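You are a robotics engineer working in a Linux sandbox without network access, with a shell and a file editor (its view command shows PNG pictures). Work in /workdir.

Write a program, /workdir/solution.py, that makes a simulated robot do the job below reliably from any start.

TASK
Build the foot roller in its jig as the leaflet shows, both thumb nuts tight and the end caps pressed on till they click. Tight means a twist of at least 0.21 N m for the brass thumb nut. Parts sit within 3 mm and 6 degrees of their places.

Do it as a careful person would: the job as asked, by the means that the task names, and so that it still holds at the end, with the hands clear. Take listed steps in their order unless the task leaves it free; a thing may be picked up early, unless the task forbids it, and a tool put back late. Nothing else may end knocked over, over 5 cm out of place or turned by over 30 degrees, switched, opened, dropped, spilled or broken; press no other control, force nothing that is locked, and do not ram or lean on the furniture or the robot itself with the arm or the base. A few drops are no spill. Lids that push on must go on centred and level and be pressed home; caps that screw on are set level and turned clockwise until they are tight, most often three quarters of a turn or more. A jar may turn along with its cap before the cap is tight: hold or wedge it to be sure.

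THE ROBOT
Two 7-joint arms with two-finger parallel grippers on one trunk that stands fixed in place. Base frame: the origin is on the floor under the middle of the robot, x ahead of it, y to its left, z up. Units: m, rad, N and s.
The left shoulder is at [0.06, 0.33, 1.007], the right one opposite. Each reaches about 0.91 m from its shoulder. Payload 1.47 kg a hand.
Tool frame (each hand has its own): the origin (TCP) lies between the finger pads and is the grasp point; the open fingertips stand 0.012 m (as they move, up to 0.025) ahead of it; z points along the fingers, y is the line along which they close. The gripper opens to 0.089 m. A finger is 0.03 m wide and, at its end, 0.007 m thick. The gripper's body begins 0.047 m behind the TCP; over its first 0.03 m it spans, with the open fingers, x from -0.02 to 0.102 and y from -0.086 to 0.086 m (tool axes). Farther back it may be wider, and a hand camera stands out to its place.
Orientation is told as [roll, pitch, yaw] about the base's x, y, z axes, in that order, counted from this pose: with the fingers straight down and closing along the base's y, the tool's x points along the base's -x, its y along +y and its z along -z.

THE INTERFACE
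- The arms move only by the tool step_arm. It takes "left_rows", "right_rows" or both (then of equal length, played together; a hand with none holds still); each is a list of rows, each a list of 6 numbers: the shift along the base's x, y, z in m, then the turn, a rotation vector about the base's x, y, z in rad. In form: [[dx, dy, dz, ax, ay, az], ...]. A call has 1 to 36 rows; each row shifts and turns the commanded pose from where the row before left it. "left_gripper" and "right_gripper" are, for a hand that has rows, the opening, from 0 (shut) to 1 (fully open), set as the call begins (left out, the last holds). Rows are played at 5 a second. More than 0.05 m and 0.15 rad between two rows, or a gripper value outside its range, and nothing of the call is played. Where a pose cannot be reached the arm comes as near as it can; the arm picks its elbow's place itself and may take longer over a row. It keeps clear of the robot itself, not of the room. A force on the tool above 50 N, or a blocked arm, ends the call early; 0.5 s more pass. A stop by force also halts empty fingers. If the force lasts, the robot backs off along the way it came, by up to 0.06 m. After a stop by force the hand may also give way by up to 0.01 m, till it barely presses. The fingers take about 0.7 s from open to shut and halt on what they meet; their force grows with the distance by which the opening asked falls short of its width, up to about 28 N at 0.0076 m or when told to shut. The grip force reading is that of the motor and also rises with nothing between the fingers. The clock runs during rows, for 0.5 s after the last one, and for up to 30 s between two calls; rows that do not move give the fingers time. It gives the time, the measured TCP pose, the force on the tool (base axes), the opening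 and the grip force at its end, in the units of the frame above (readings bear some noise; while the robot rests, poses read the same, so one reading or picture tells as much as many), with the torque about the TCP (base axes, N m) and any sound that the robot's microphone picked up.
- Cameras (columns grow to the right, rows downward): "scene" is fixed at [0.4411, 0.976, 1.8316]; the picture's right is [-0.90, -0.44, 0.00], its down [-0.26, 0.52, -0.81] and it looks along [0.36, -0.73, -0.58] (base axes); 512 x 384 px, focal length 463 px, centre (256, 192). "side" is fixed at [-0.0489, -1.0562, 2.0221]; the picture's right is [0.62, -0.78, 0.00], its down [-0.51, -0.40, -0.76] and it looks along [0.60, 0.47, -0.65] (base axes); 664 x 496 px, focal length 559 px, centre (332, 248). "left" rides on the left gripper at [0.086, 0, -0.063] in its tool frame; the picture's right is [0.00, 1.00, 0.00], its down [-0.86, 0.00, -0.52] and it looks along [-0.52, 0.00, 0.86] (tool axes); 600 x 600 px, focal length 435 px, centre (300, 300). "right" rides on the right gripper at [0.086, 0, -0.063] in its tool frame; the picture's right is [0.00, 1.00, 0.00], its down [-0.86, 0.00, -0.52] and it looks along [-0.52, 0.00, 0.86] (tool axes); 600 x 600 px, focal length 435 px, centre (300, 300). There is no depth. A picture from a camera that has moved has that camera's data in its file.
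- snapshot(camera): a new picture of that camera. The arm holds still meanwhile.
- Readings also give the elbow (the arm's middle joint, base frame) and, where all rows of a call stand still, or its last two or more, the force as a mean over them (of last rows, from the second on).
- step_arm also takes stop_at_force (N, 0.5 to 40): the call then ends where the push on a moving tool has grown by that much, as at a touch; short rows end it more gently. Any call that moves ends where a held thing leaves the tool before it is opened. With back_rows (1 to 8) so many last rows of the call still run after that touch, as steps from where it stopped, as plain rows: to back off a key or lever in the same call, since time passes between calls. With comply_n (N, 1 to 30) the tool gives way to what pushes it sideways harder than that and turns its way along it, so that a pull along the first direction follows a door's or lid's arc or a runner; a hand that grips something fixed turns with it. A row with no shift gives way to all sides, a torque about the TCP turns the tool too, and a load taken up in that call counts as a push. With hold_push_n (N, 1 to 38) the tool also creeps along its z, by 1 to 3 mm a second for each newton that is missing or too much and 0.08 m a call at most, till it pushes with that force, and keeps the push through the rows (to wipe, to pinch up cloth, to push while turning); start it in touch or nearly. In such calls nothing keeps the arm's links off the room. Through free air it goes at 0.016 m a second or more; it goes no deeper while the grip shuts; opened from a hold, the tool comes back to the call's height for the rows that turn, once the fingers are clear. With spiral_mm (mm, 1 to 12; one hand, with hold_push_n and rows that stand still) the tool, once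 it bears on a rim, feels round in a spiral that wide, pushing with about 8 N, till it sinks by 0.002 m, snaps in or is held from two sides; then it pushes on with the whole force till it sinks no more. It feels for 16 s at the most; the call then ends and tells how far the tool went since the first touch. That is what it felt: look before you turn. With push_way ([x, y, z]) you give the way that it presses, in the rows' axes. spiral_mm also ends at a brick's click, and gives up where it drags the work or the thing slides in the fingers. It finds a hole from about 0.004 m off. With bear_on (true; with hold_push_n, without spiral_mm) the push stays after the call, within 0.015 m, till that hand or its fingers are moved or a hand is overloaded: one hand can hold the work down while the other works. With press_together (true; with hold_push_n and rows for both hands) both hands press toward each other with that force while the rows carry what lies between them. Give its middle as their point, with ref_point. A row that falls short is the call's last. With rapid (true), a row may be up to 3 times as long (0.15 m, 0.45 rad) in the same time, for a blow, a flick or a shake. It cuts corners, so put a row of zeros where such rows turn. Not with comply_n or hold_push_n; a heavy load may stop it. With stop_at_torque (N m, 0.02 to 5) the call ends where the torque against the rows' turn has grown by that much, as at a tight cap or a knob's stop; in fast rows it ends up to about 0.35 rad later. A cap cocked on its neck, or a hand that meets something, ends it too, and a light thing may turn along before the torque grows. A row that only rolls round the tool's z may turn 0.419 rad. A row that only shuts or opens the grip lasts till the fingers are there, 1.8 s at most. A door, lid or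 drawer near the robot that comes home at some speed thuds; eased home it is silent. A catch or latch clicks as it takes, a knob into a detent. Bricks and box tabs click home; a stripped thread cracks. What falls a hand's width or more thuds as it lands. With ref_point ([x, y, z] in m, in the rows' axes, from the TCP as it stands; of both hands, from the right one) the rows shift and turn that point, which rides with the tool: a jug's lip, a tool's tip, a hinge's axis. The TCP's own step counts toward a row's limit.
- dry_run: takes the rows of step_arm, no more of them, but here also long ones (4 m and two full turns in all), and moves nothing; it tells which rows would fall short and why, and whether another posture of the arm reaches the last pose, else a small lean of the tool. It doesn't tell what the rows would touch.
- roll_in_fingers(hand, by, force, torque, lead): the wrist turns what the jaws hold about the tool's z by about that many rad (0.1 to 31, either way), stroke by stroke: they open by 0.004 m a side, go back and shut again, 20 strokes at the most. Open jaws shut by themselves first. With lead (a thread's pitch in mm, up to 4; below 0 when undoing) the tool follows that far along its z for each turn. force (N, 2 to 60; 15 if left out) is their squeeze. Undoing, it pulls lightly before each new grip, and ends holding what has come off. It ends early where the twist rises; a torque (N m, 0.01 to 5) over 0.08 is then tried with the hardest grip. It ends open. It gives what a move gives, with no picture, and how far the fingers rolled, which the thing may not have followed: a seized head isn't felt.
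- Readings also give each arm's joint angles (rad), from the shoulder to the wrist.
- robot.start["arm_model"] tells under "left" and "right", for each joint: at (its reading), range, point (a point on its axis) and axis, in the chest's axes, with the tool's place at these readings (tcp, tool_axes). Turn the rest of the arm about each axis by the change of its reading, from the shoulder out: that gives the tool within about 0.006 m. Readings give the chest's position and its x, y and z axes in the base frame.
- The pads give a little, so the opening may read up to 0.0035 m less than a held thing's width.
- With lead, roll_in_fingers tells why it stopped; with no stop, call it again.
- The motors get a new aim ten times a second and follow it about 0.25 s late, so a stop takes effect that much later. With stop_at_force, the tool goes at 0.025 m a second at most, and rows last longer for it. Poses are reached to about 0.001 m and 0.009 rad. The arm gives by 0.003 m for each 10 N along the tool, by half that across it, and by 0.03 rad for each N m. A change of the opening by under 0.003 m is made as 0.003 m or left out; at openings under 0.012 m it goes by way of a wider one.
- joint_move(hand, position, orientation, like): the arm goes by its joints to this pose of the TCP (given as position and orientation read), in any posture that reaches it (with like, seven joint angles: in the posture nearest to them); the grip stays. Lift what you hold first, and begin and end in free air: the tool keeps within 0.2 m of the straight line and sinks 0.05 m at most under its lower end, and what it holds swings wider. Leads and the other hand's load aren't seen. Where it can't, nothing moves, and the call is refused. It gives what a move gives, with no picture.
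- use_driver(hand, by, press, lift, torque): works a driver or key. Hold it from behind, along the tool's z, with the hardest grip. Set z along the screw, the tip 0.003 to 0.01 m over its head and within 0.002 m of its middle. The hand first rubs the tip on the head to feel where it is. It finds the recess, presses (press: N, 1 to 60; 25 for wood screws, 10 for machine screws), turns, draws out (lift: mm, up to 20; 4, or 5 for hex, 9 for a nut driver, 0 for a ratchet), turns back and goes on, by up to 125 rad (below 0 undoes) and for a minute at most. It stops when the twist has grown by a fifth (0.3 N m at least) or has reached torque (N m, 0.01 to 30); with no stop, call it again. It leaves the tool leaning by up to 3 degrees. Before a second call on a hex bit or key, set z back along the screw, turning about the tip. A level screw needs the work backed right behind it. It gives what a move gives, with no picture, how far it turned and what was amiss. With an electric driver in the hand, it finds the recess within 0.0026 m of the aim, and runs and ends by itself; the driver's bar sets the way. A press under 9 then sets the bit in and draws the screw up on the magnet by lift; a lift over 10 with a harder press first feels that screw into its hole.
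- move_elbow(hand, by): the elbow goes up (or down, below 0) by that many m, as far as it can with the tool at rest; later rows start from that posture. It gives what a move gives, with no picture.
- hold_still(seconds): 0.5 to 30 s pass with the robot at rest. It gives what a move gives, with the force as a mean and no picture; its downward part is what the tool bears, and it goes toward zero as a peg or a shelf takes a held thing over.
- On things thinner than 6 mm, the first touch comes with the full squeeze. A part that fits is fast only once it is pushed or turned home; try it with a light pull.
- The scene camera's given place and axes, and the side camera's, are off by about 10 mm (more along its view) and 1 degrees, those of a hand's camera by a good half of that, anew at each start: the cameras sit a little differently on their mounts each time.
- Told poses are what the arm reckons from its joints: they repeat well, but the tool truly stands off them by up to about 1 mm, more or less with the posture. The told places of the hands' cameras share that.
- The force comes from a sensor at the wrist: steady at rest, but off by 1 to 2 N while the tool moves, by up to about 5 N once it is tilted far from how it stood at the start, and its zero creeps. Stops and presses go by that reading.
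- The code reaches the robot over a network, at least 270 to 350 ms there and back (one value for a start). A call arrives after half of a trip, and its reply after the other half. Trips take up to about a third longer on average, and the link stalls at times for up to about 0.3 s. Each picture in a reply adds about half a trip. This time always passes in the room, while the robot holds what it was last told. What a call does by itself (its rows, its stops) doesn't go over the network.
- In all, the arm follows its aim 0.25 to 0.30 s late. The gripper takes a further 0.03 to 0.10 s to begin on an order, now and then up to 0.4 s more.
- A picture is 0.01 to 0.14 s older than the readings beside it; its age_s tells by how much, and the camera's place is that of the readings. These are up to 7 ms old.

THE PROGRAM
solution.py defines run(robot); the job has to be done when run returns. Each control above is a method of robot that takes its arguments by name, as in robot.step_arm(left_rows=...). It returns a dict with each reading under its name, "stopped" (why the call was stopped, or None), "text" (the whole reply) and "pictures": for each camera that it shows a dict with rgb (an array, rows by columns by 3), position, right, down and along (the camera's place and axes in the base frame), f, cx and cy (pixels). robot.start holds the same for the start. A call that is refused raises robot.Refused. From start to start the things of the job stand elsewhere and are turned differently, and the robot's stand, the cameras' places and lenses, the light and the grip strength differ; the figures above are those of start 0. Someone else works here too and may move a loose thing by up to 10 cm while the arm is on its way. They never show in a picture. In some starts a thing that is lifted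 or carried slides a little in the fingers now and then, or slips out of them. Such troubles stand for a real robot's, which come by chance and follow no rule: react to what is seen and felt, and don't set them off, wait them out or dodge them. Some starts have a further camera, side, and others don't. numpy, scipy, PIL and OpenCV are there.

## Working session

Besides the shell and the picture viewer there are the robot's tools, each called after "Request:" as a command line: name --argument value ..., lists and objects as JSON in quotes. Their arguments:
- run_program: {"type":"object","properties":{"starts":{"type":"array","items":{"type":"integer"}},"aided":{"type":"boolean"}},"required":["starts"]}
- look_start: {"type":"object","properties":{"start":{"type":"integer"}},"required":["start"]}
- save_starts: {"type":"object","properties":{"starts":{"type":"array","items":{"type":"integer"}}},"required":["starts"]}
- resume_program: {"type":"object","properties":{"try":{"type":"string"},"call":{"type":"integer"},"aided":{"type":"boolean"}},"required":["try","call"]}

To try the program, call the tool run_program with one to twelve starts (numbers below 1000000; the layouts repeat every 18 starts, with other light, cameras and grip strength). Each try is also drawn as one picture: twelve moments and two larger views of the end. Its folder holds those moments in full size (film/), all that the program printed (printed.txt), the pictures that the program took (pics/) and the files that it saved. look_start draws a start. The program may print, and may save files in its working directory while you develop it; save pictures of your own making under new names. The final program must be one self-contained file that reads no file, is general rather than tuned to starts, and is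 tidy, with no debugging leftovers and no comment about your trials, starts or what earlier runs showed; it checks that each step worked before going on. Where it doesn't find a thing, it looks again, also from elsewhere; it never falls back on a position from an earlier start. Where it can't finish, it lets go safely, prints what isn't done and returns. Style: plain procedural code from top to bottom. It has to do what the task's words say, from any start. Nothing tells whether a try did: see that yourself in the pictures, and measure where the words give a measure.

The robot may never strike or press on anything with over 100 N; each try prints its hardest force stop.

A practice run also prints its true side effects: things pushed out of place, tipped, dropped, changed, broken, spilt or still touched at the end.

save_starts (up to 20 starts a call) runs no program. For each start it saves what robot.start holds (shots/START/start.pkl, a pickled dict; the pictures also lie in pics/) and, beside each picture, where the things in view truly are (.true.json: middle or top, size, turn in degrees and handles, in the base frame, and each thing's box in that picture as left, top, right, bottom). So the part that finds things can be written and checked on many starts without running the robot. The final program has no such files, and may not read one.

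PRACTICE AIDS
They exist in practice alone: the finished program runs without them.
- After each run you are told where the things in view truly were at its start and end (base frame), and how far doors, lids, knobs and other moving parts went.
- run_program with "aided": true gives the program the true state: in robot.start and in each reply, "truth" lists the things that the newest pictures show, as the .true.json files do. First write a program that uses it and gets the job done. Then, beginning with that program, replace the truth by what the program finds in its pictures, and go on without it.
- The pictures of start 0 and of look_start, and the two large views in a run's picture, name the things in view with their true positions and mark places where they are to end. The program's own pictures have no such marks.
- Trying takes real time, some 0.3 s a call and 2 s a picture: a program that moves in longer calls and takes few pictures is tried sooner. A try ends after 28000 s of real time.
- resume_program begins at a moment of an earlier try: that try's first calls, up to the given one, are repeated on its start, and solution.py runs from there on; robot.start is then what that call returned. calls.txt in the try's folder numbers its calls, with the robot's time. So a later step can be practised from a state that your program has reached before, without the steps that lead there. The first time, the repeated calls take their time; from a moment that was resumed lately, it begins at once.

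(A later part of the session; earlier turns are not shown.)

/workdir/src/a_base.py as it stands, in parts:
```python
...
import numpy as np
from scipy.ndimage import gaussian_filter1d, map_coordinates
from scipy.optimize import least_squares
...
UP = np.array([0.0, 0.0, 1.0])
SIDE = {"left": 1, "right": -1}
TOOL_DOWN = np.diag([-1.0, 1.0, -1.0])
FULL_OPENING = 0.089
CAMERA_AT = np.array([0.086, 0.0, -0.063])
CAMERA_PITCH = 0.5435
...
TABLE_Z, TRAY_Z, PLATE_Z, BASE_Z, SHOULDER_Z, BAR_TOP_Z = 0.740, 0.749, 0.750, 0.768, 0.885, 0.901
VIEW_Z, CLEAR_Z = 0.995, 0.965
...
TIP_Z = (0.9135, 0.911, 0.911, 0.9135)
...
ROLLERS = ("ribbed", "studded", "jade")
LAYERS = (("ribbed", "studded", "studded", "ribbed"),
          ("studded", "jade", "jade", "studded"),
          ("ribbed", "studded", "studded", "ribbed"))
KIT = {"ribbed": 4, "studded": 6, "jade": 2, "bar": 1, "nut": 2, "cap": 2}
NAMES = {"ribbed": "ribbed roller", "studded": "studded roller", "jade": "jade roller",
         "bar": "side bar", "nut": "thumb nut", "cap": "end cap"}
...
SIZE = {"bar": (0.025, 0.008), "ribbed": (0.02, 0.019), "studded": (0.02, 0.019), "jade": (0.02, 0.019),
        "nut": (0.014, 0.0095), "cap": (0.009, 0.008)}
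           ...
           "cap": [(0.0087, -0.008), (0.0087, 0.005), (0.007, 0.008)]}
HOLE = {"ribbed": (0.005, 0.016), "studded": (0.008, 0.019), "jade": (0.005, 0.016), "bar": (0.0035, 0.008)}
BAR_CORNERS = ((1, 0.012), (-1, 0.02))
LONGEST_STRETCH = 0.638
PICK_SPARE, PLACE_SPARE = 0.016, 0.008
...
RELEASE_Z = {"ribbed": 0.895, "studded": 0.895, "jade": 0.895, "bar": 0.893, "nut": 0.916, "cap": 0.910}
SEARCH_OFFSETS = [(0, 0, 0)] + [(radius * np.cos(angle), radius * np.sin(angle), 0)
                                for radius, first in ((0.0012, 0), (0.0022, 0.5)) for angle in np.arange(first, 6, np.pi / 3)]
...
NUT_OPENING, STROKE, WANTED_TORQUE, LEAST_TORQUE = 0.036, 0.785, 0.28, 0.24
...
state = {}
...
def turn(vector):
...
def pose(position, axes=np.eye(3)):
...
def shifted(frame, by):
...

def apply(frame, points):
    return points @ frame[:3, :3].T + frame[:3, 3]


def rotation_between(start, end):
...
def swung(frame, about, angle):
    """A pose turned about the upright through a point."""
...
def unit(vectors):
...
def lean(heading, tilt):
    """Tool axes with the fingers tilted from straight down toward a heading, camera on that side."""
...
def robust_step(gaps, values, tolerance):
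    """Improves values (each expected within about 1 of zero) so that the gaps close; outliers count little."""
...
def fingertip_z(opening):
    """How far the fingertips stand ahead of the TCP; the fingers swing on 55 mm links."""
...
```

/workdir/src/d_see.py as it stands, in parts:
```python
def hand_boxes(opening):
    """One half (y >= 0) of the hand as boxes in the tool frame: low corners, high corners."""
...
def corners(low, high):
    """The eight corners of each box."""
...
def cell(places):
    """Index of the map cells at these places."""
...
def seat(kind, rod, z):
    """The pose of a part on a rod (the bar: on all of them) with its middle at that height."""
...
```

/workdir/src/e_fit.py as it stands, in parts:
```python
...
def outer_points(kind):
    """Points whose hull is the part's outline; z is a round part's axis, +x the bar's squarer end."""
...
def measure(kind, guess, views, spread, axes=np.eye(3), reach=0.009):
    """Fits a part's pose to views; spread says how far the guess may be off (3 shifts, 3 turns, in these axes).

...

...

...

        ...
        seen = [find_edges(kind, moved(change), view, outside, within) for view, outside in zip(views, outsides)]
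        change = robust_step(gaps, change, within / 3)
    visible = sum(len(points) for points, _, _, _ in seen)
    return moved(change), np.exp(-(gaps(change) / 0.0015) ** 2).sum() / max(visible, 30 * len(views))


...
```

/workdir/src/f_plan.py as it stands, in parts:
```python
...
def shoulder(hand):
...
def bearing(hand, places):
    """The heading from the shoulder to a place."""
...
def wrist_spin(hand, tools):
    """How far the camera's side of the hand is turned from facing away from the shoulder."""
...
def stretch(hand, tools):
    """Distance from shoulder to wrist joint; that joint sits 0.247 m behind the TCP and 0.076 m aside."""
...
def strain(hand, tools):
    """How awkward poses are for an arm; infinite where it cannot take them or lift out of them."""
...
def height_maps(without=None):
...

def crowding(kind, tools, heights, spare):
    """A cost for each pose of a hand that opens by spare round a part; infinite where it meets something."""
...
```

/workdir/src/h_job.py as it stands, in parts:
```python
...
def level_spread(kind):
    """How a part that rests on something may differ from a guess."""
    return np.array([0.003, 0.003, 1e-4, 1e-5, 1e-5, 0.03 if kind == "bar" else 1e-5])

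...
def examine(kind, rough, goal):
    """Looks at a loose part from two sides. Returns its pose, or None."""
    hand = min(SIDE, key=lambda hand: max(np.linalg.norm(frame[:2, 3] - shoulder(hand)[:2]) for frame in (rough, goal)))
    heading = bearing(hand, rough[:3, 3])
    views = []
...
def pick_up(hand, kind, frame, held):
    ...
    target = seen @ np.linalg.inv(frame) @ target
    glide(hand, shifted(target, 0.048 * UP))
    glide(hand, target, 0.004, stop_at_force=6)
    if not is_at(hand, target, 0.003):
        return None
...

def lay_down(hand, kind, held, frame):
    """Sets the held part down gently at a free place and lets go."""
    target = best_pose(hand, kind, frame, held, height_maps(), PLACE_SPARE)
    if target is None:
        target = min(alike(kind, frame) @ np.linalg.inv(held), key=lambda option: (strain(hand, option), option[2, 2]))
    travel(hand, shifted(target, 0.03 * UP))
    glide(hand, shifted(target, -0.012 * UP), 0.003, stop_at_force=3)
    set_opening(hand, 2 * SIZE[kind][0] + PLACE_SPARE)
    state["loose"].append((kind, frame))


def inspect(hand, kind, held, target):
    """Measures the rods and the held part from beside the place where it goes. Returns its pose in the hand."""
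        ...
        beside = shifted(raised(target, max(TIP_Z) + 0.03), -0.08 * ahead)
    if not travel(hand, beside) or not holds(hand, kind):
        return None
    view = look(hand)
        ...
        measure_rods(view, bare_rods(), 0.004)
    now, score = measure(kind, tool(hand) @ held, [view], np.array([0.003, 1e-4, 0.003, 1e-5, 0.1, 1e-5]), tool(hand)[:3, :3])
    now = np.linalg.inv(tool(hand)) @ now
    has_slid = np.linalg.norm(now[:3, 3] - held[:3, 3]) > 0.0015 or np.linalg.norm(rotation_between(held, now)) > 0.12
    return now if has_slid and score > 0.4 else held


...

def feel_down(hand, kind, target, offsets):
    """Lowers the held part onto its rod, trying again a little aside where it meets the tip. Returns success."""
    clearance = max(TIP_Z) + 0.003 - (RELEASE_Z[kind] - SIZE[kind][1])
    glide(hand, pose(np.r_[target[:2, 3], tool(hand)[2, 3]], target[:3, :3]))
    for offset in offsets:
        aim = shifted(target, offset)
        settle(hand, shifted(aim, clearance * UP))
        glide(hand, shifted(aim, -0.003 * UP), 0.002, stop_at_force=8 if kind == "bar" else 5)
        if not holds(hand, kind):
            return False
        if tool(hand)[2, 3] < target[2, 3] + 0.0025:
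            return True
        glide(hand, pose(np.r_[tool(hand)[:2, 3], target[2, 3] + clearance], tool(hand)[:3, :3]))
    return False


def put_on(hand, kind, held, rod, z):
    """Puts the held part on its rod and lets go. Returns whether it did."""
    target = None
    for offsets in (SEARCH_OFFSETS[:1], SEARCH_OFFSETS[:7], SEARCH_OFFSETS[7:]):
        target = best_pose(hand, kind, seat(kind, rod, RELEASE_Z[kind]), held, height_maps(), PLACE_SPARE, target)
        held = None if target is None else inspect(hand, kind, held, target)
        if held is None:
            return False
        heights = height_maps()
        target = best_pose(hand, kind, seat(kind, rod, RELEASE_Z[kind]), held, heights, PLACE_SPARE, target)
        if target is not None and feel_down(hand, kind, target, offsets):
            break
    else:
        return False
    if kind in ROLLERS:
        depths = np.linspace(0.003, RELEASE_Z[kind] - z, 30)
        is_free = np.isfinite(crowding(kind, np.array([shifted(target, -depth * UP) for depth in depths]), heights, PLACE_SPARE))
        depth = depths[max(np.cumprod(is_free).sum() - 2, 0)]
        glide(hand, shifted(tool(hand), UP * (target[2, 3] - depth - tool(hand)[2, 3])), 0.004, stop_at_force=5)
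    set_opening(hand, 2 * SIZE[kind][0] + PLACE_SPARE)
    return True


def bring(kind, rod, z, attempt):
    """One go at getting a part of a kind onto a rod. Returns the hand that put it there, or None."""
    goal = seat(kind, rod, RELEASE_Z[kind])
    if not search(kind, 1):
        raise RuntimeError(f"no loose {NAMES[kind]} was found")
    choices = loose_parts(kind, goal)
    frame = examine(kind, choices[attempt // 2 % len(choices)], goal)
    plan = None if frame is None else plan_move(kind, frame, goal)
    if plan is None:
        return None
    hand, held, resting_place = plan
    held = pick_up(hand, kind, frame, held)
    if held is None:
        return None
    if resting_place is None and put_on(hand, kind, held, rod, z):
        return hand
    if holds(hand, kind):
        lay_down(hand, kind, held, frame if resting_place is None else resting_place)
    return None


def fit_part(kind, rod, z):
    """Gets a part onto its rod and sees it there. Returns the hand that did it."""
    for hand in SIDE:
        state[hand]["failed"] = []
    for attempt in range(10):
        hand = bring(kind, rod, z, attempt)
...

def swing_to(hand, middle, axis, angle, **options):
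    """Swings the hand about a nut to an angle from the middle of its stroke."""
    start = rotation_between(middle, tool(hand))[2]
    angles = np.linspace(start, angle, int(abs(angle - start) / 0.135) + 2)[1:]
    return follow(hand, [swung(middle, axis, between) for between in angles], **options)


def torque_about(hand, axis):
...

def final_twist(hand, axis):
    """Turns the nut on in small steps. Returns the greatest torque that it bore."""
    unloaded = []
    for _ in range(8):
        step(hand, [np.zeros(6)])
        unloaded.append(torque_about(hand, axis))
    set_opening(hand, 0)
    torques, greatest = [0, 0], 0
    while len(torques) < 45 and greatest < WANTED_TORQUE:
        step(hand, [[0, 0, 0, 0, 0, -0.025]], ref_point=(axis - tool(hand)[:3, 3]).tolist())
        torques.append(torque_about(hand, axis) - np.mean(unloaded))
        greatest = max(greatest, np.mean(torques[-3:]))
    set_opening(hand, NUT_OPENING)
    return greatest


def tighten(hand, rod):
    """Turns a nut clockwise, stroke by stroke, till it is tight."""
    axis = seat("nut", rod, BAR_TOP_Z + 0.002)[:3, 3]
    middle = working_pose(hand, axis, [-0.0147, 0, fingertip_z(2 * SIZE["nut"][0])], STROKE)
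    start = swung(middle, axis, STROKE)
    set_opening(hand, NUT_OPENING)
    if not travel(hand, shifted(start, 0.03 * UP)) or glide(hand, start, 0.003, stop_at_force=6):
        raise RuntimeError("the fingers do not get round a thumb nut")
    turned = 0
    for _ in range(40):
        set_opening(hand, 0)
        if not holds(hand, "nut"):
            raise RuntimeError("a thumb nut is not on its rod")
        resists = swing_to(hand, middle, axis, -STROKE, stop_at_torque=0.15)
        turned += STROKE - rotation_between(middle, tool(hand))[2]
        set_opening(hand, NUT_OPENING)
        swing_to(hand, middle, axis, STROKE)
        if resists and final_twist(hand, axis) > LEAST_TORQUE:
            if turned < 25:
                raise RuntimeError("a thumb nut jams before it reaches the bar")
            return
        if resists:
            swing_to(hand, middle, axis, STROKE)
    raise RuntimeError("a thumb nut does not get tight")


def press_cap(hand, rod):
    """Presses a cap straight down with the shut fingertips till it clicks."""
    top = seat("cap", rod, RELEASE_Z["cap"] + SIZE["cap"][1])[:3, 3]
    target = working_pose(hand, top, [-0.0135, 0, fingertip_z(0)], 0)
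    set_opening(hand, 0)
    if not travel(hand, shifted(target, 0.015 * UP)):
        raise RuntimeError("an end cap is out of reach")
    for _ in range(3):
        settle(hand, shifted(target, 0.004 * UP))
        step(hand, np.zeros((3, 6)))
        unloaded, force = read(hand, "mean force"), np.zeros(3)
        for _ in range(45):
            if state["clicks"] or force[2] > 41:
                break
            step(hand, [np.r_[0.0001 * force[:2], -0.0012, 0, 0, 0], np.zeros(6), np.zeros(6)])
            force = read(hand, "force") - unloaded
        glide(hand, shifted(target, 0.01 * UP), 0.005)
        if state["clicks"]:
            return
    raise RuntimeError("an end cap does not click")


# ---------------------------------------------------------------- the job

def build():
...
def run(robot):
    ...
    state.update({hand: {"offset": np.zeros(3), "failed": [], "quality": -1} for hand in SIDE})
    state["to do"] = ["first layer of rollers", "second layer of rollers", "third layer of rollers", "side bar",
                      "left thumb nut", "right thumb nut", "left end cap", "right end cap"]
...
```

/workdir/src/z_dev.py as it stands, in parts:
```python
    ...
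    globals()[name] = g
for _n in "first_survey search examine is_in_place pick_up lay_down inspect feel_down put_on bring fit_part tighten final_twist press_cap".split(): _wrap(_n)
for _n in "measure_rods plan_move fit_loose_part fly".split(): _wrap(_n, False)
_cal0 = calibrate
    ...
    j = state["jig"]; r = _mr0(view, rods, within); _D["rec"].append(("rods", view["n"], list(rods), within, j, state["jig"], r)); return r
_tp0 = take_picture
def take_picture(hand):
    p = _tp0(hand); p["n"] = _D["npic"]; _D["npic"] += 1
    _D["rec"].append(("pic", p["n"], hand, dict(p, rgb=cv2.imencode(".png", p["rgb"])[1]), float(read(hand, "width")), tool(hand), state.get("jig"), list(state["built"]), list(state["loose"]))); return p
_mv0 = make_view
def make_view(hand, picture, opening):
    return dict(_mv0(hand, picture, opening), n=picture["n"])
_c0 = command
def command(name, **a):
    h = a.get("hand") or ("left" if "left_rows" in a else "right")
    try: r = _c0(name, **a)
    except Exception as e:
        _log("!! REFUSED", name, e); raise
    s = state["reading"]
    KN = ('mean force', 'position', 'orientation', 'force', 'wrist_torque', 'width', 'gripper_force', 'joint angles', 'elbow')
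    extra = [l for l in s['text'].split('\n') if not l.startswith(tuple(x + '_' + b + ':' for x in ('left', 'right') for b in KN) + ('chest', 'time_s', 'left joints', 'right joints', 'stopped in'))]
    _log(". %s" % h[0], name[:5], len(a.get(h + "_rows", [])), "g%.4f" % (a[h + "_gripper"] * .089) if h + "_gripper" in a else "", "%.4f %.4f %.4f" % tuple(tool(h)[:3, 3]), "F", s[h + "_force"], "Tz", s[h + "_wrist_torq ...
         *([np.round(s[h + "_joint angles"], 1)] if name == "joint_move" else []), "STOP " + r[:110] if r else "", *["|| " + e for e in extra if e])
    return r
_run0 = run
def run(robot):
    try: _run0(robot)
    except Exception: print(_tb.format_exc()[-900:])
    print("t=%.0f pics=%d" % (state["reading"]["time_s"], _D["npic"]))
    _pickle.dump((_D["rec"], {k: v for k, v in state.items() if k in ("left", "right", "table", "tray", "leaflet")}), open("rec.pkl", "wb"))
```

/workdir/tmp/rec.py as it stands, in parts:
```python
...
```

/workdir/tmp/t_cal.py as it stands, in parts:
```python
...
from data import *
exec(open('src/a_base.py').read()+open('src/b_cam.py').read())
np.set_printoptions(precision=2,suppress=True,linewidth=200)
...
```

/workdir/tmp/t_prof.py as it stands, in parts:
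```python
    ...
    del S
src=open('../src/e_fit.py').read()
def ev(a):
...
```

```bash
cd /workdir && cat > tmp/ed.py <<'E'
def sub(f,a,b):
    f='/workdir/src/'+f; s=open(f).read(); assert s.count(a)==1,(f,s.count(a),a); open(f,'w').write(s.replace(a,b))
def func(f,name,new):
    import re
    f='/workdir/src/'+f; s=open(f).read()
    m=re.search(r'^def '+name+r'\(.*?(?=^\n\n(?:def |# -)|\Z)',s,re.S|re.M); assert m,name
    new=new.strip('\n')
    open(f,'w').write(s[:m.start()]+new+'\n'+s[m.end():] if new else s[:m.start()]+s[m.end()+2:])
E
cd tmp && python - <<'E'
from ed import *
sub('a_base.py','HOLE = {"ribbed": (0.005, 0.016), "studded": (0.008, 0.019), "jade": (0.005, 0.016), "bar": (0.0035, 0.008)}','HOLE = {"ribbed": (0.0055, 0.0165), "studded": (0.0055, 0.0165), "jade": (0.0055, 0.0165), "bar": (0.0035, 0.008)}')
sub('a_base.py','''def apply(frame''','''def at_height(frame, z):
    return shifted(frame, UP * (z - frame[2, 3]))


def apply(frame''')
sub('e_fit.py','''        change = robust_step(gaps, change, within / 3)
''','''        change = robust_step(gaps, change, within / 3)
    change = robust_step(gaps, change, 0.0003)
''')
func('f_plan.py','crowding','''
def hand_points(kind, spare):
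    """Points all through the room that the hand takes up as it opens by spare round a part."""
    (low, high), (wide_low, wide_high) = hand_boxes(2 * SIZE[kind][0]), hand_boxes(2 * SIZE[kind][0] + spare)
    half = np.vstack([np.stack(np.meshgrid(*[np.linspace(a, b, int((b - a) / 0.012) + 2) for a, b in zip(*box)]), -1).reshape(-1, 3)
                      for box in zip(np.minimum(low, wide_low), np.maximum(high, wide_high))])
    return np.vstack([half, half * [1, -1, 1]])


def headroom(points, tools, heights):
    """For each pose of the hand, how far these points of it stay above the things on the table."""
    placed = points @ tools[:, :3, :3].transpose(0, 2, 1) + tools[:, None, :3, 3]
    return (placed[..., 2] - heights[cell(placed)]).min(1)


def crowding(kind, tools, heights, spare):
    """A cost for each pose of a hand that opens by spare round a part; infinite where it meets something."""
    touches, is_close = (headroom(hand_points(kind, spare), tools, grid) < 0.0012 for grid in heights)
    return np.where(touches, np.inf, 1.5 * is_close)
''')
E
cat > ../src/g_arm.py <<'E'


# ---------------------------------------------------------------- moving the arms

def read(hand, name):
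    return np.array(state["reading"][f"{hand}_{name}"])


def tool(hand):
    """The hand's measured pose, in agreement with the told place of its camera."""
    axes = Rotation.from_euler("xyz", read(hand, "orientation")).as_matrix() @ TOOL_DOWN
    return pose(read(hand, "position") + state[hand]["offset"], axes)


def aim(hand):
    """The hand's commanded pose."""
    return state[hand]["aim"]


def note(hand, reply, target):
    """Keeps the readings of a move and where the hand is aimed now. Returns whether the move ended early."""
    state["reading"].update(reply)
    state["clicks"] += "heard: snap" in reply["text"]
    state[hand]["aim"] = tool(hand) if reply["stopped"] or "out of reach" in reply["text"] else target
    return bool(reply["stopped"])


def take_picture(hand):
    picture = state["robot"].snapshot(camera=hand)["pictures"][hand]
    correction = picture["position"] - apply(tool(hand), CAMERA_AT)
    state[hand].update(offset=state[hand]["offset"] + correction, aim=shifted(aim(hand), correction))
    return picture


def look(hand):
    return make_view(hand, take_picture(hand), read(hand, "width"))


def rows_along(path):
    return [[*(end[:3, 3] - start[:3, 3]).tolist(), *rotation_between(start, end).tolist()] for start, end in zip(path, path[1:])]


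def follow(hand, path, **options):
    """Moves through poses that lie close together. Returns whether it was stopped."""
    for first in range(0, len(path), 36):
        part = path[first:first + 36]
        if note(hand, state["robot"].step_arm(**{f"{hand}_rows": rows_along([aim(hand)] + part)}, **options), part[-1]):
            return True
    return False


def line(start, end, stride=0.025):
    """Poses that lead from one to another in even steps."""
    shift, rotation = end[:3, 3] - start[:3, 3], rotation_between(start, end)
    count = int(max(np.linalg.norm(shift) / stride, np.linalg.norm(rotation) / 0.12)) + 1
    return [pose(start[:3, 3] + share * shift, turn(share * rotation) @ start[:3, :3]) for share in np.arange(1, count + 1) / count]


def lines(start, stations, stride=0.025):
    return [frame for one, other in zip([start] + stations, stations) for frame in line(one, other, stride)]


def glide(hand, *stations):
    """Moves in straight lines through some poses and comes to rest."""
    follow(hand, lines(aim(hand), [*stations, stations[-1]]))


def lower(hand, z, stride, force):
    """Goes straight down to a height or till it meets something."""
    start = aim(hand)
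    if follow(hand, line(start, at_height(start, z), stride), stop_at_force=force):
        state[hand]["aim"] = at_height(start, tool(hand)[2, 3])


def set_opening(hand, width):
    follow(hand, [aim(hand)], **{f"{hand}_gripper": width / FULL_OPENING})


def holds(hand, kind):
    return abs(read(hand, "width") - 2 * SIZE[kind][0]) < 0.004


def is_at(hand, target, within=0.005):
    return (np.linalg.norm(tool(hand)[:3, 3] - target[:3, 3]) < within
            and np.linalg.norm(rotation_between(tool(hand), target)) < 10 * within)


def raised(frame, z):
    """A pose of the hand, lifted if need be so that its lowest point is at that height."""
    half = corners(*hand_boxes(0.04)).reshape(-1, 3)
    return shifted(frame, UP * max(z - apply(frame, np.vstack([half, half * [1, -1, 1]]))[:, 2].min(), 0))


def within_reach(hand, frame):
    """A pose, drawn toward the shoulder if it is too far out."""
    inward = unit((shoulder(hand) - frame[:3, 3]) * [1, 1, 0])
    for _ in range(100):
        if stretch(hand, frame) <= LONGEST_STRETCH:
            break
        frame = shifted(frame, 0.003 * inward)
    return frame


def go_upright(hand, target):
    """Moves up or down, as straight as the reach allows."""
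    if not is_at(hand, target):
        follow(hand, [within_reach(hand, frame) for frame in line(aim(hand), target) + [target]])


def fly(hand, target):
    """Takes a hand over all that is on the table to a pose. Returns whether it got there."""
    go_upright(hand, raised(aim(hand), CLEAR_Z))
    above, side = within_reach(hand, raised(target, CLEAR_Z)), SIDE[hand]
    posture = [float(-side * bearing(hand, above[:3, 3])), 0.3, 0, 1.3, 0, 0.8, float(side * wrist_spin(hand, above))]
    try:
        note(hand, state["robot"].joint_move(
            hand=hand, position=(above[:3, 3] - state[hand]["offset"]).tolist(),
            orientation=Rotation.from_matrix(above[:3, :3] @ TOOL_DOWN).as_euler("xyz").tolist(), like=posture), above)
    except state["robot"].Refused:
        glide(hand, above)
    if is_at(hand, above):
        go_upright(hand, target)
    arrived = is_at(hand, within_reach(hand, target))
    if not arrived:
        state[hand]["failed"].append(target)
    return arrived


def park(hand):
    """Takes a hand out to its side, unless it is there and clear of the table."""
    x, y, z = tool(hand)[:3, 3]
    if x > 0.46 or SIDE[hand] * y < 0.48 or z < 1.05:
        fly(hand, pose([0.42, 0.56 * SIDE[hand], 1.1], lean(0, CAMERA_PITCH)))


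def travel(hand, target):
    """Like fly, with the other hand out of the way."""
    park("left" if hand == "right" else "right")
    return fly(hand, target)


def carry(hand, kind, held, target):
    """Takes the held part to a pose, unhurried and no higher than the things on the way demand. Returns success."""
    start = aim(hand)
    route = np.array([start] + line(start, at_height(target, start[2, 3]), 0.02))
    points = np.vstack([hand_points(kind, 0), apply(held, outer_points(kind))])
    levels = maximum_filter1d(start[2, 3] + 0.012 - headroom(points, route, height_maps()[1]), 3)
    levels[-1] = max(levels[-1], target[2, 3])
    levels = np.minimum(np.maximum.accumulate(levels), np.maximum.accumulate(levels[::-1])[::-1])
    stations = [within_reach(hand, frame) for frame in [*map(at_height, route, levels), target, target]]
    if (route[:, 2, 2].max() < -0.6 and len(stations) <= 36
            and "every row is in reach" in state["robot"].dry_run(**{f"{hand}_rows": rows_along([start] + stations)})["text"]):
        follow(hand, lines(start, stations))
    return holds(hand, kind) and (is_at(hand, stations[-1]) or travel(hand, target)) and holds(hand, kind)
E
python - <<'E'
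from ed import *
sub('a_base.py','import gaussian_filter1d, map_coordinates','import gaussian_filter1d, map_coordinates, maximum_filter1d')
sub('h_job.py','np.array([0.003, 0.003, 1e-4, 1e-5, 1e-5, 0.03 if','np.array([0.003, 0.003, 1e-5, 1e-5, 1e-5, 0.03 if')
sub('h_job.py','''    hand = min(SIDE, key=lambda hand: max(np.linalg.norm(frame[:2, 3] - shoulder(hand)[:2]) for frame in (rough, goal)))
''','''    plan = plan_move(kind, rough, goal)
    hand = plan[0] if plan else "left" if rough[1, 3] > 0 else "right"
''')
sub('h_job.py','''    glide(hand, shifted(target, 0.048 * UP))
    glide(hand, target, 0.004, stop_at_force=6)
''','''    glide(hand, shifted(target, 0.048 * UP))
    lower(hand, target[2, 3], 0.004, 5)
''')
func('h_job.py','lay_down','''
def lay_down(hand, kind, held, frame):
    """Sets the held part down gently at a free place and lets go."""
    target = best_pose(hand, kind, frame, held, height_maps(), PLACE_SPARE)
    if target is None:
        target = min(alike(kind, frame) @ np.linalg.inv(held), key=lambda option: (strain(hand, option), option[2, 2]))
    carry(hand, kind, held, shifted(target, 0.02 * UP))
    if holds(hand, kind):
        lower(hand, target[2, 3] - 0.012, 0.002, 3)
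        set_opening(hand, 2 * SIZE[kind][0] + PLACE_SPARE)
        state["loose"].append((kind, tool(hand) @ held))
''')
sub('h_job.py','''    if not travel(hand, beside) or not holds(hand, kind):
''','''    if not carry(hand, kind, held, beside):
''')
sub('h_job.py','''    now, score = measure(kind, tool(hand) @ held, [view], np.array([0.003, 1e-4, 0.003, 1e-5, 0.1, 1e-5]), tool(hand)[:3, :3])
    now = np.linalg.inv(tool(hand)) @ now
    has_slid = np.linalg.norm(now[:3, 3] - held[:3, 3]) > 0.0015 or np.linalg.norm(rotation_between(held, now)) > 0.12
    return now if has_slid and score > 0.4 else held
''','''    expected, axes = tool(hand) @ held, tool(hand)[:3, :3]
    _, score_if_still = measure(kind, expected, [view], np.full(6, 1e-6), axes, 0.0025)
    slid, score = measure(kind, expected, [view], np.array([0.003, 1e-5, 0.003, 1e-5, 0.05, 1e-5]), axes)
    return np.linalg.inv(tool(hand)) @ slid if score > max(score_if_still + 0.15, 0.45) else held
''')
func('h_job.py','feel_down','''
def feel_down(hand, kind, target, offsets):
    """Lowers the held part along its rod, trying again a little aside where it catches. Returns success."""
    over_tip = target[2, 3] + max(TIP_Z) + 0.004 - (RELEASE_Z[kind] - SIZE[kind][1])
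    deepest = target[2, 3] - (0.003 if kind in ROLLERS else 0.008)
    glide(hand, at_height(target, aim(hand)[2, 3]), at_height(target, over_tip))
    for offset in offsets:
        if any(offset):
            free = aim(hand)[2, 3] + 0.003
            glide(hand, at_height(aim(hand), free), at_height(shifted(target, offset), free))
        if not holds(hand, kind):
            return False
        lower(hand, deepest, 0.002 if kind in ROLLERS else 0.0015, 7 if kind == "bar" else 4)
        if tool(hand)[2, 3] < target[2, 3] + 0.0025:
            return holds(hand, kind)
    glide(hand, at_height(aim(hand), over_tip + 0.01))
    return False
''')
func('h_job.py','put_on','''
def put_on(hand, kind, held, rod, z):
    """Puts the held part on its rod and lets go. Returns whether it did."""
    heights = height_maps()
    target = best_pose(hand, kind, seat(kind, rod, RELEASE_Z[kind]), held, heights, PLACE_SPARE)
    for offsets in (SEARCH_OFFSETS[:7], SEARCH_OFFSETS):
        held = None if target is None else inspect(hand, kind, held, target)
        if held is None:
            return False
        target = best_pose(hand, kind, seat(kind, rod, RELEASE_Z[kind]), held, heights, PLACE_SPARE, target)
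        if target is not None and feel_down(hand, kind, target, offsets):
            break
    else:
        return False
    if kind in ROLLERS:
        deeper = np.array(line(aim(hand), shifted(target, UP * (z - RELEASE_Z[kind])), 0.002))
        free = np.cumprod(np.isfinite(crowding(kind, deeper, heights, PLACE_SPARE))).sum()
        if free > 2:
            lower(hand, deeper[free - 2, 2, 3], 0.004, 4)
    set_opening(hand, 2 * SIZE[kind][0] + PLACE_SPARE)
    return True
''')
func('h_job.py','bring','''
def bring(kind, rod, z, attempt):
    """One go at getting a part of a kind onto a rod. Returns the hand that put it there, or None."""
    goal = seat(kind, rod, RELEASE_Z[kind])
    if not search(kind, 1):
        raise RuntimeError(f"no loose {NAMES[kind]} is found")
    choices = loose_parts(kind, goal)
    frame = examine(kind, choices[attempt // 2 % len(choices)], goal)
    plan = None if frame is None else plan_move(kind, frame, goal)
    if plan is None:
        return None
    hand, held, resting_place = plan
    held = pick_up(hand, kind, frame, held)
    if held is None:
        return None
    if resting_place is None and put_on(hand, kind, held, rod, z):
        return hand
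    if holds(hand, kind):
        lay_down(hand, kind, held, frame if resting_place is None else resting_place)
    search(kind, still_needed(kind))
    return None
''')
func('h_job.py','fit_part','')
func('h_job.py','final_twist','''
def final_twist(hand, axis):
    """Turns the nut on in small steps. Returns the greatest torque that it bore."""
    unloaded = []
    for _ in range(8):
        follow(hand, [aim(hand)])
        unloaded.append(torque_about(hand, axis))
    set_opening(hand, 0)
    torques, greatest = [0, 0], 0
    while len(torques) < 45 and greatest < WANTED_TORQUE:
        follow(hand, [swung(aim(hand), axis, -0.025)])
        torques.append(torque_about(hand, axis) - np.mean(unloaded))
        greatest = max(greatest, np.mean(torques[-3:]))
    set_opening(hand, NUT_OPENING)
    return greatest
''')
func('h_job.py','swing_to','''
def swing_to(hand, middle, axis, angle, **options):
    """Swings the hand about a nut to an angle from the middle of its stroke. Returns whether it was stopped."""
    start = rotation_between(middle, aim(hand))[2]
    angles = np.linspace(start, angle, int(abs(angle - start) / 0.145) + 2)[1:]
    return follow(hand, [swung(middle, axis, between) for between in angles], **options)
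''')
func('h_job.py','tighten','''
def tighten(hand, rod):
    """Turns a nut clockwise, stroke by stroke, till it is tight. Returns False if it is not on its rod."""
    axis = seat("nut", rod, BAR_TOP_Z + 0.002)[:3, 3]
    middle = working_pose(hand, axis, [-0.0147, 0, fingertip_z(2 * SIZE["nut"][0])], STROKE)
    start = swung(middle, axis, STROKE)
    travel(hand, shifted(start, 0.03 * UP))
    lower(hand, start[2, 3], 0.003, 5)
    if not is_at(hand, start, 0.003):
        return False
    turned = 0
    for _ in range(40):
        set_opening(hand, 0)
        if not holds(hand, "nut"):
            set_opening(hand, NUT_OPENING)
            return False
        resists = swing_to(hand, middle, axis, -STROKE, stop_at_torque=0.15)
        turned += STROKE - rotation_between(middle, tool(hand))[2]
        set_opening(hand, NUT_OPENING)
        swing_to(hand, middle, axis, STROKE)
        if resists:
            if final_twist(hand, axis) > LEAST_TORQUE:
                break
            swing_to(hand, middle, axis, STROKE)
    else:
        raise RuntimeError("a thumb nut does not get tight")
    if turned < 25:
        raise RuntimeError("a thumb nut jams before it reaches the bar")
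    return True
''')
func('h_job.py','press_cap','''
def press_cap(hand, rod):
    """Presses a cap straight down with the shut fingertips till it clicks. Returns False if it is not on its rod."""
    top = seat("cap", rod, RELEASE_Z["cap"] + SIZE["cap"][1])[:3, 3]
    target = working_pose(hand, top, [-0.0135, 0, fingertip_z(0)], 0)
    go_upright(hand, raised(aim(hand), CLEAR_Z))
    set_opening(hand, 0)
    for _ in range(3):
        if not travel(hand, shifted(target, 0.01 * UP)):
            raise RuntimeError("an end cap is out of reach")
        unloaded, force = read(hand, "force"), np.zeros(3)
        lower(hand, target[2, 3] - 0.01, 0.0015, 3)
        if abs(tool(hand)[2, 3] - target[2, 3]) > 0.0045:
            return False
        for _ in range(35):
            if state["clicks"] or force[2] > 41:
                break
            follow(hand, [shifted(aim(hand), np.r_[0.0001 * force[:2], -0.0018])])
            force = read(hand, "force") - unloaded
        glide(hand, at_height(aim(hand), target[2, 3]), shifted(target, 0.01 * UP))
        if state["clicks"]:
            return True
    raise RuntimeError("an end cap does not click")
''')
func('h_job.py','build','''
def still_needed(kind):
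    return KIT[kind] - sum(other == kind for other, _, _ in state["built"])


def build_in(kind, rod, z):
    """Gets a part onto its rod, fixes it there if it is a nut or a cap, and makes sure of it."""
    for hand in SIDE:
        state[hand]["failed"] = []
    for attempt in range(10):
        state["clicks"] = 0
        hand = bring(kind, rod, z, attempt)
        if hand is None:
            continue
        if kind == "nut":
            is_done = tighten(hand, rod)
        elif kind == "cap":
            is_done = press_cap(hand, rod)
        else:
            is_done = is_in_place(hand, kind, rod, z)
        if is_done:
            state["built"].append((kind, rod, z))
            return
        if not search(kind, still_needed(kind)):
            raise RuntimeError(f"the {NAMES[kind]} does not sit in its place")
    raise RuntimeError(f"the {NAMES[kind]} cannot be put on")


def build():
    first_survey()
    for level, layer in enumerate(LAYERS):
        for rod, kind in enumerate(layer):
            build_in(kind, rod, BASE_Z + (2 * level + 1) * SIZE[kind][1])
        state["to do"].pop(0)
    for kind, rod in (("bar", 0), ("nut", 0), ("nut", 3), ("cap", 1), ("cap", 2)):
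        build_in(kind, rod, RELEASE_Z[kind])
        state["to do"].pop(0)
''')
sub('h_job.py','''    state["to do"] = ["first''','''    for hand in SIDE:
        state[hand]["aim"] = tool(hand)
    state["to do"] = ["first''')
s=open('../src/z_dev.py').read()
s=s.replace('bring fit_part','bring build_in').replace('fit_loose_part fly"','fit_loose_part fly carry"').replace('first_survey search examine','first_survey examine')
a=s.index('_tp0 = take_picture'); b=s.index('_mv0 =')
s=s[:a]+'''_tp0 = take_picture
def take_picture(hand):
    p = _tp0(hand); p["n"] = _D["npic"]; _D["npic"] += 1
    cv2.imwrite("p%03d.png" % p["n"], p["rgb"])
    _D["rec"].append(("pic", p["n"], hand, dict(p, rgb=None), float(read(hand, "width")), tool(hand), state.get("jig"), list(state["built"]), list(state["loose"]), _D["truth"]))
    if _D["truth"] and 0.01 < read(hand, "width") and read(hand, "gripper_force") > 10:
        t = min(_D["truth"], key=lambda t: np.linalg.norm(t["centre"] - tool(hand)[:3, 3]))
        _log("TRUE", t["name"], t["centre"], "tilt", t["tilt"], "in tool", apply(np.linalg.inv(tool(hand)), np.array(t["centre"])))
    return p
class _Robot:
    def __init__(s, r): s.r = r
    def __getattr__(s, n):
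        f = getattr(s.r, n)
        if n in ("start", "Refused"): return f
        def g(**a):
            try: r = f(**a)
            except Exception as e:
                _log("!! REFUSED", n, e); raise
            if n == "snapshot": _D["truth"] = r.get("truth")
            if n == "dry_run" and "every row" not in r["text"]: _log("!! dry_run", r["text"][:300].replace("\\n", " / "))
            _D["call"] = (n, a); _D["ncall"] = _D.get("ncall", 0) + 1
            return r
        return g
_s0 = search
def search(kind, wanted):
    n = len(loose_parts(kind)); r = _s0(kind, wanted)
    if n < wanted: _log("< search", kind, wanted, "=", r, [_f(f)[:22] for f in loose_parts(kind)], "TRUE", [(t["name"][:4], t["centre"], t["tilt"]) for t in _D["truth"] or [] if kind in t["name"]])
    return r
'''+s[b:]
a=s.index('_c0 = command'); b=s.index('_run0 =')
s=s[:a]+'''_n0 = note
def note(h, reply, target):
    r = _n0(h, reply, target); name, a = _D["call"]; s = state["reading"]
    KN = ('mean force', 'position', 'orientation', 'force', 'wrist_torque', 'width', 'gripper_force', 'joint angles', 'elbow')
    extra = [l for l in s['text'].split('\\n') if not l.startswith(tuple(x + '_' + b + ':' for x in ('left', 'right') for b in KN) + ('chest', 'time_s', 'left joints', 'right joints', 'stopped'))]
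    _log(". #%d %s" % (_D["ncall"], h[0]), name[:5], len(a.get(h + "_rows", [])), "g%.4f" % (a[h + "_gripper"] * .089) if h + "_gripper" in a else "", "%.4f %.4f %.4f" % tuple(tool(h)[:3, 3]), "e(%.1f %.1f %.1f)" % tuple(1000 * (tool(h) - target)[:3, 3]), "F", s[h + "_force"], "Tz", s[h + "_wrist_torque"][2], "w", s[h + "_width"], s[h + "_gripper_force"],
         *([np.round(s[h + "_joint angles"], 1)] if name == "joint_move" else []), "STOP " + reply["stopped"].split(";")[0][8:].replace("the force on the tool changed by as much as was asked", "force") if r else "", *["|| " + e for e in extra if e])
    return r
'''+s[b:].replace('_run0(robot)','_run0(_Robot(robot))')
open('../src/z_dev.py','w').write(s)
E
./build.sh dev; python t3.py | head -3; cat > t4.py <<'E'
from rec import *
D=load_rec('015_start4')
M=[r for r in D[0] if r[0]=='measure' and len(r[3])==1]
for r in M:
    s=shot(D,r[3][0])
    if s['width']>.045: continue
    v=s['view']; kind=r[1]
    if r[5][2,2]==1:
        F,sc=measure(kind,r[2],[v],np.array([.003,.003,1e-5,1e-5,1e-5,1e-5]),reach=.006); held=np.linalg.inv(s['tool'])@F
        print(kind,'ref',(F-r[7][0])[:3,3]@s['tool'][:3,:3]*1e3,round(sc,2),end=' ')
    else:
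        E=s['tool']@held; A=s['tool'][:3,:3]
        s0=measure(kind,E,[v],np.full(6,1e-6),A,.0025)[1]; F,sc=measure(kind,E,[v],np.array([0.003, 1e-5, 0.003, 1e-5, 0.05, 1e-5]),A)
        print('still %.2f slid %.2f'%(s0,sc),(F-E)[:3,3]@A*1e3,rotation_between(E,F)@A)
        for d in ([0,0,.003],[0,0,.006],list(A[:,0]*.003)):
            E2=shifted(E,np.array(d)); s0=measure(kind,E2,[v],np.full(6,1e-6),A,.0025)[1]; F,sc=measure(kind,E2,[v],np.array([0.003, 1e-5, 0.003, 1e-5, 0.05, 1e-5]),A)
            print('      off',np.array(d),'still %.2f slid %.2f'%(s0,sc),(F-E)[:3,3]*1e3,(rotation_between(E,F)@A)[1].round(3))
E
python t4.py
```

```text
1317 solution.py
ribbed [10] r,dx,dy [ 5.44 -0.35 -0.02] w [0.095 0.12  0.204] r,dx,dy [ 7.99 -0.12 -0.01] w [0.011 0.035 0.101]
studded [16] r,dx,dy [ 5.5  -0.1   0.03] w [0.033 0.072 0.134] r,dx,dy [ 8.03 -0.03  0.01] w [0.014 0.067 0.121]
studded [22] r,dx,dy [ 5.46 -0.02  0.01] w [0.058 0.081 0.115] r,dx,dy [ 8.01 -0.2  -0.01] w [0.01  0.035 0.087]
ribbed ref [ 0.07  -0.022 -0.157] 0.95 still 0.97 slid 0.97 [-0.759  0.016  0.585] [0.    0.006 0.   ]
      off [0.    0.    0.003] still 0.66 slid 0.97 [-0.199  0.279 -0.903] 0.006
      off [0.    0.    0.006] still 0.50 slid 0.97 [-0.211  0.274 -0.909] 0.007
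      off [ 0.001 -0.002  0.002] still 0.43 slid 0.97 [-0.186  0.282 -0.893] 0.006
studded ref [-0.092 -0.019  0.066] 0.77 still 0.52 slid 0.60 [-5.093 -0.006  3.944] [0.    0.261 0.   ]
      off [0.    0.    0.003] still 0.49 slid 0.60 [-0.69  -1.141 -6.221] 0.262
      off [0.    0.    0.006] still 0.32 slid 0.60 [-0.7   -1.144 -6.209] 0.261
      off [0.001 0.002 0.002] still 0.38 slid 0.60 [-0.686 -1.147 -6.242] 0.262
studded ref [-0.019  0.004  0.177] 0.8 still 0.76 slid 0.79 [ 0.753  0.014 -0.547] [0.    0.005 0.   ]
      off [0.    0.    0.003] still 0.63 slid 0.79 [0.183 0.292 0.847] 0.005
      off [0.    0.    0.006] still 0.38 slid 0.79 [0.177 0.291 0.838] 0.005
      off [0.001 0.002 0.002] still 0.48 slid 0.79 [0.191 0.297 0.86 ] 0.005
ribbed ref [ 0.072  0.011 -0.191] 0.89 still 0.80 slid 0.80 [-0.912  0.01   1.039] [0.   0.01 0.  ]
      off [0.    0.    0.003] still 0.62 slid 0.80 [-0.008  0.032 -1.382] 0.01
      off [0.    0.    0.006] still 0.54 slid 0.80 [ 0.005  0.034 -1.354] 0.01
      off [ 0.001 -0.002  0.002] still 0.48 slid 0.80 [-0.021  0.029 -1.401] 0.01
studded ref [0.137 0.002 0.036] 0.8 still 0.73 slid 0.84 [ 2.576 -0.005 -2.048] [-0.    -0.065 -0.   ]
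      off [0.    0.    0.003] still 0.60 slid 0.84 [ 0.571 -0.975  3.078] -0.065
      off [0.    0.    0.006] still 0.40 slid 0.83 [ 0.581 -1.016  3.095] -0.063
      off [ 0.001 -0.002  0.002] still 0.44 slid 0.84 [ 0.584 -0.973  3.094] -0.065
jade ref [ 0.353 -0.07  -0.148] 0.88 still 0.95 slid 0.94 [ 0.047 -0.008 -0.   ] [-0.     0.004 -0.   ]
      off [0.    0.    0.003] still 0.56 slid 0.94 [ 0.019 -0.035  0.026] 0.004
      off [0.    0.    0.006] still 0.34 slid 0.95 [ 0.008 -0.034 -0.002] 0.005
      off [ 0.001 -0.002  0.002] still 0.46 slid 0.94 [ 0.027 -0.031  0.027] 0.004
jade ref [ 0.235 -0.042 -0.104] 0.92 
```

```bash
cd /workdir && wc -l src/*.py solution.py && ls
```

```text
   129 src/a_base.py
    79 src/b_cam.py
    28 src/c_col.py
   155 src/d_see.py
   113 src/e_fit.py
   159 src/f_plan.py
   154 src/g_arm.py
   415 src/h_job.py
    85 src/z_dev.py
  1317 solution.py
  2634 total
pics
runs
shots
solution.py
src
start0
tmp
```

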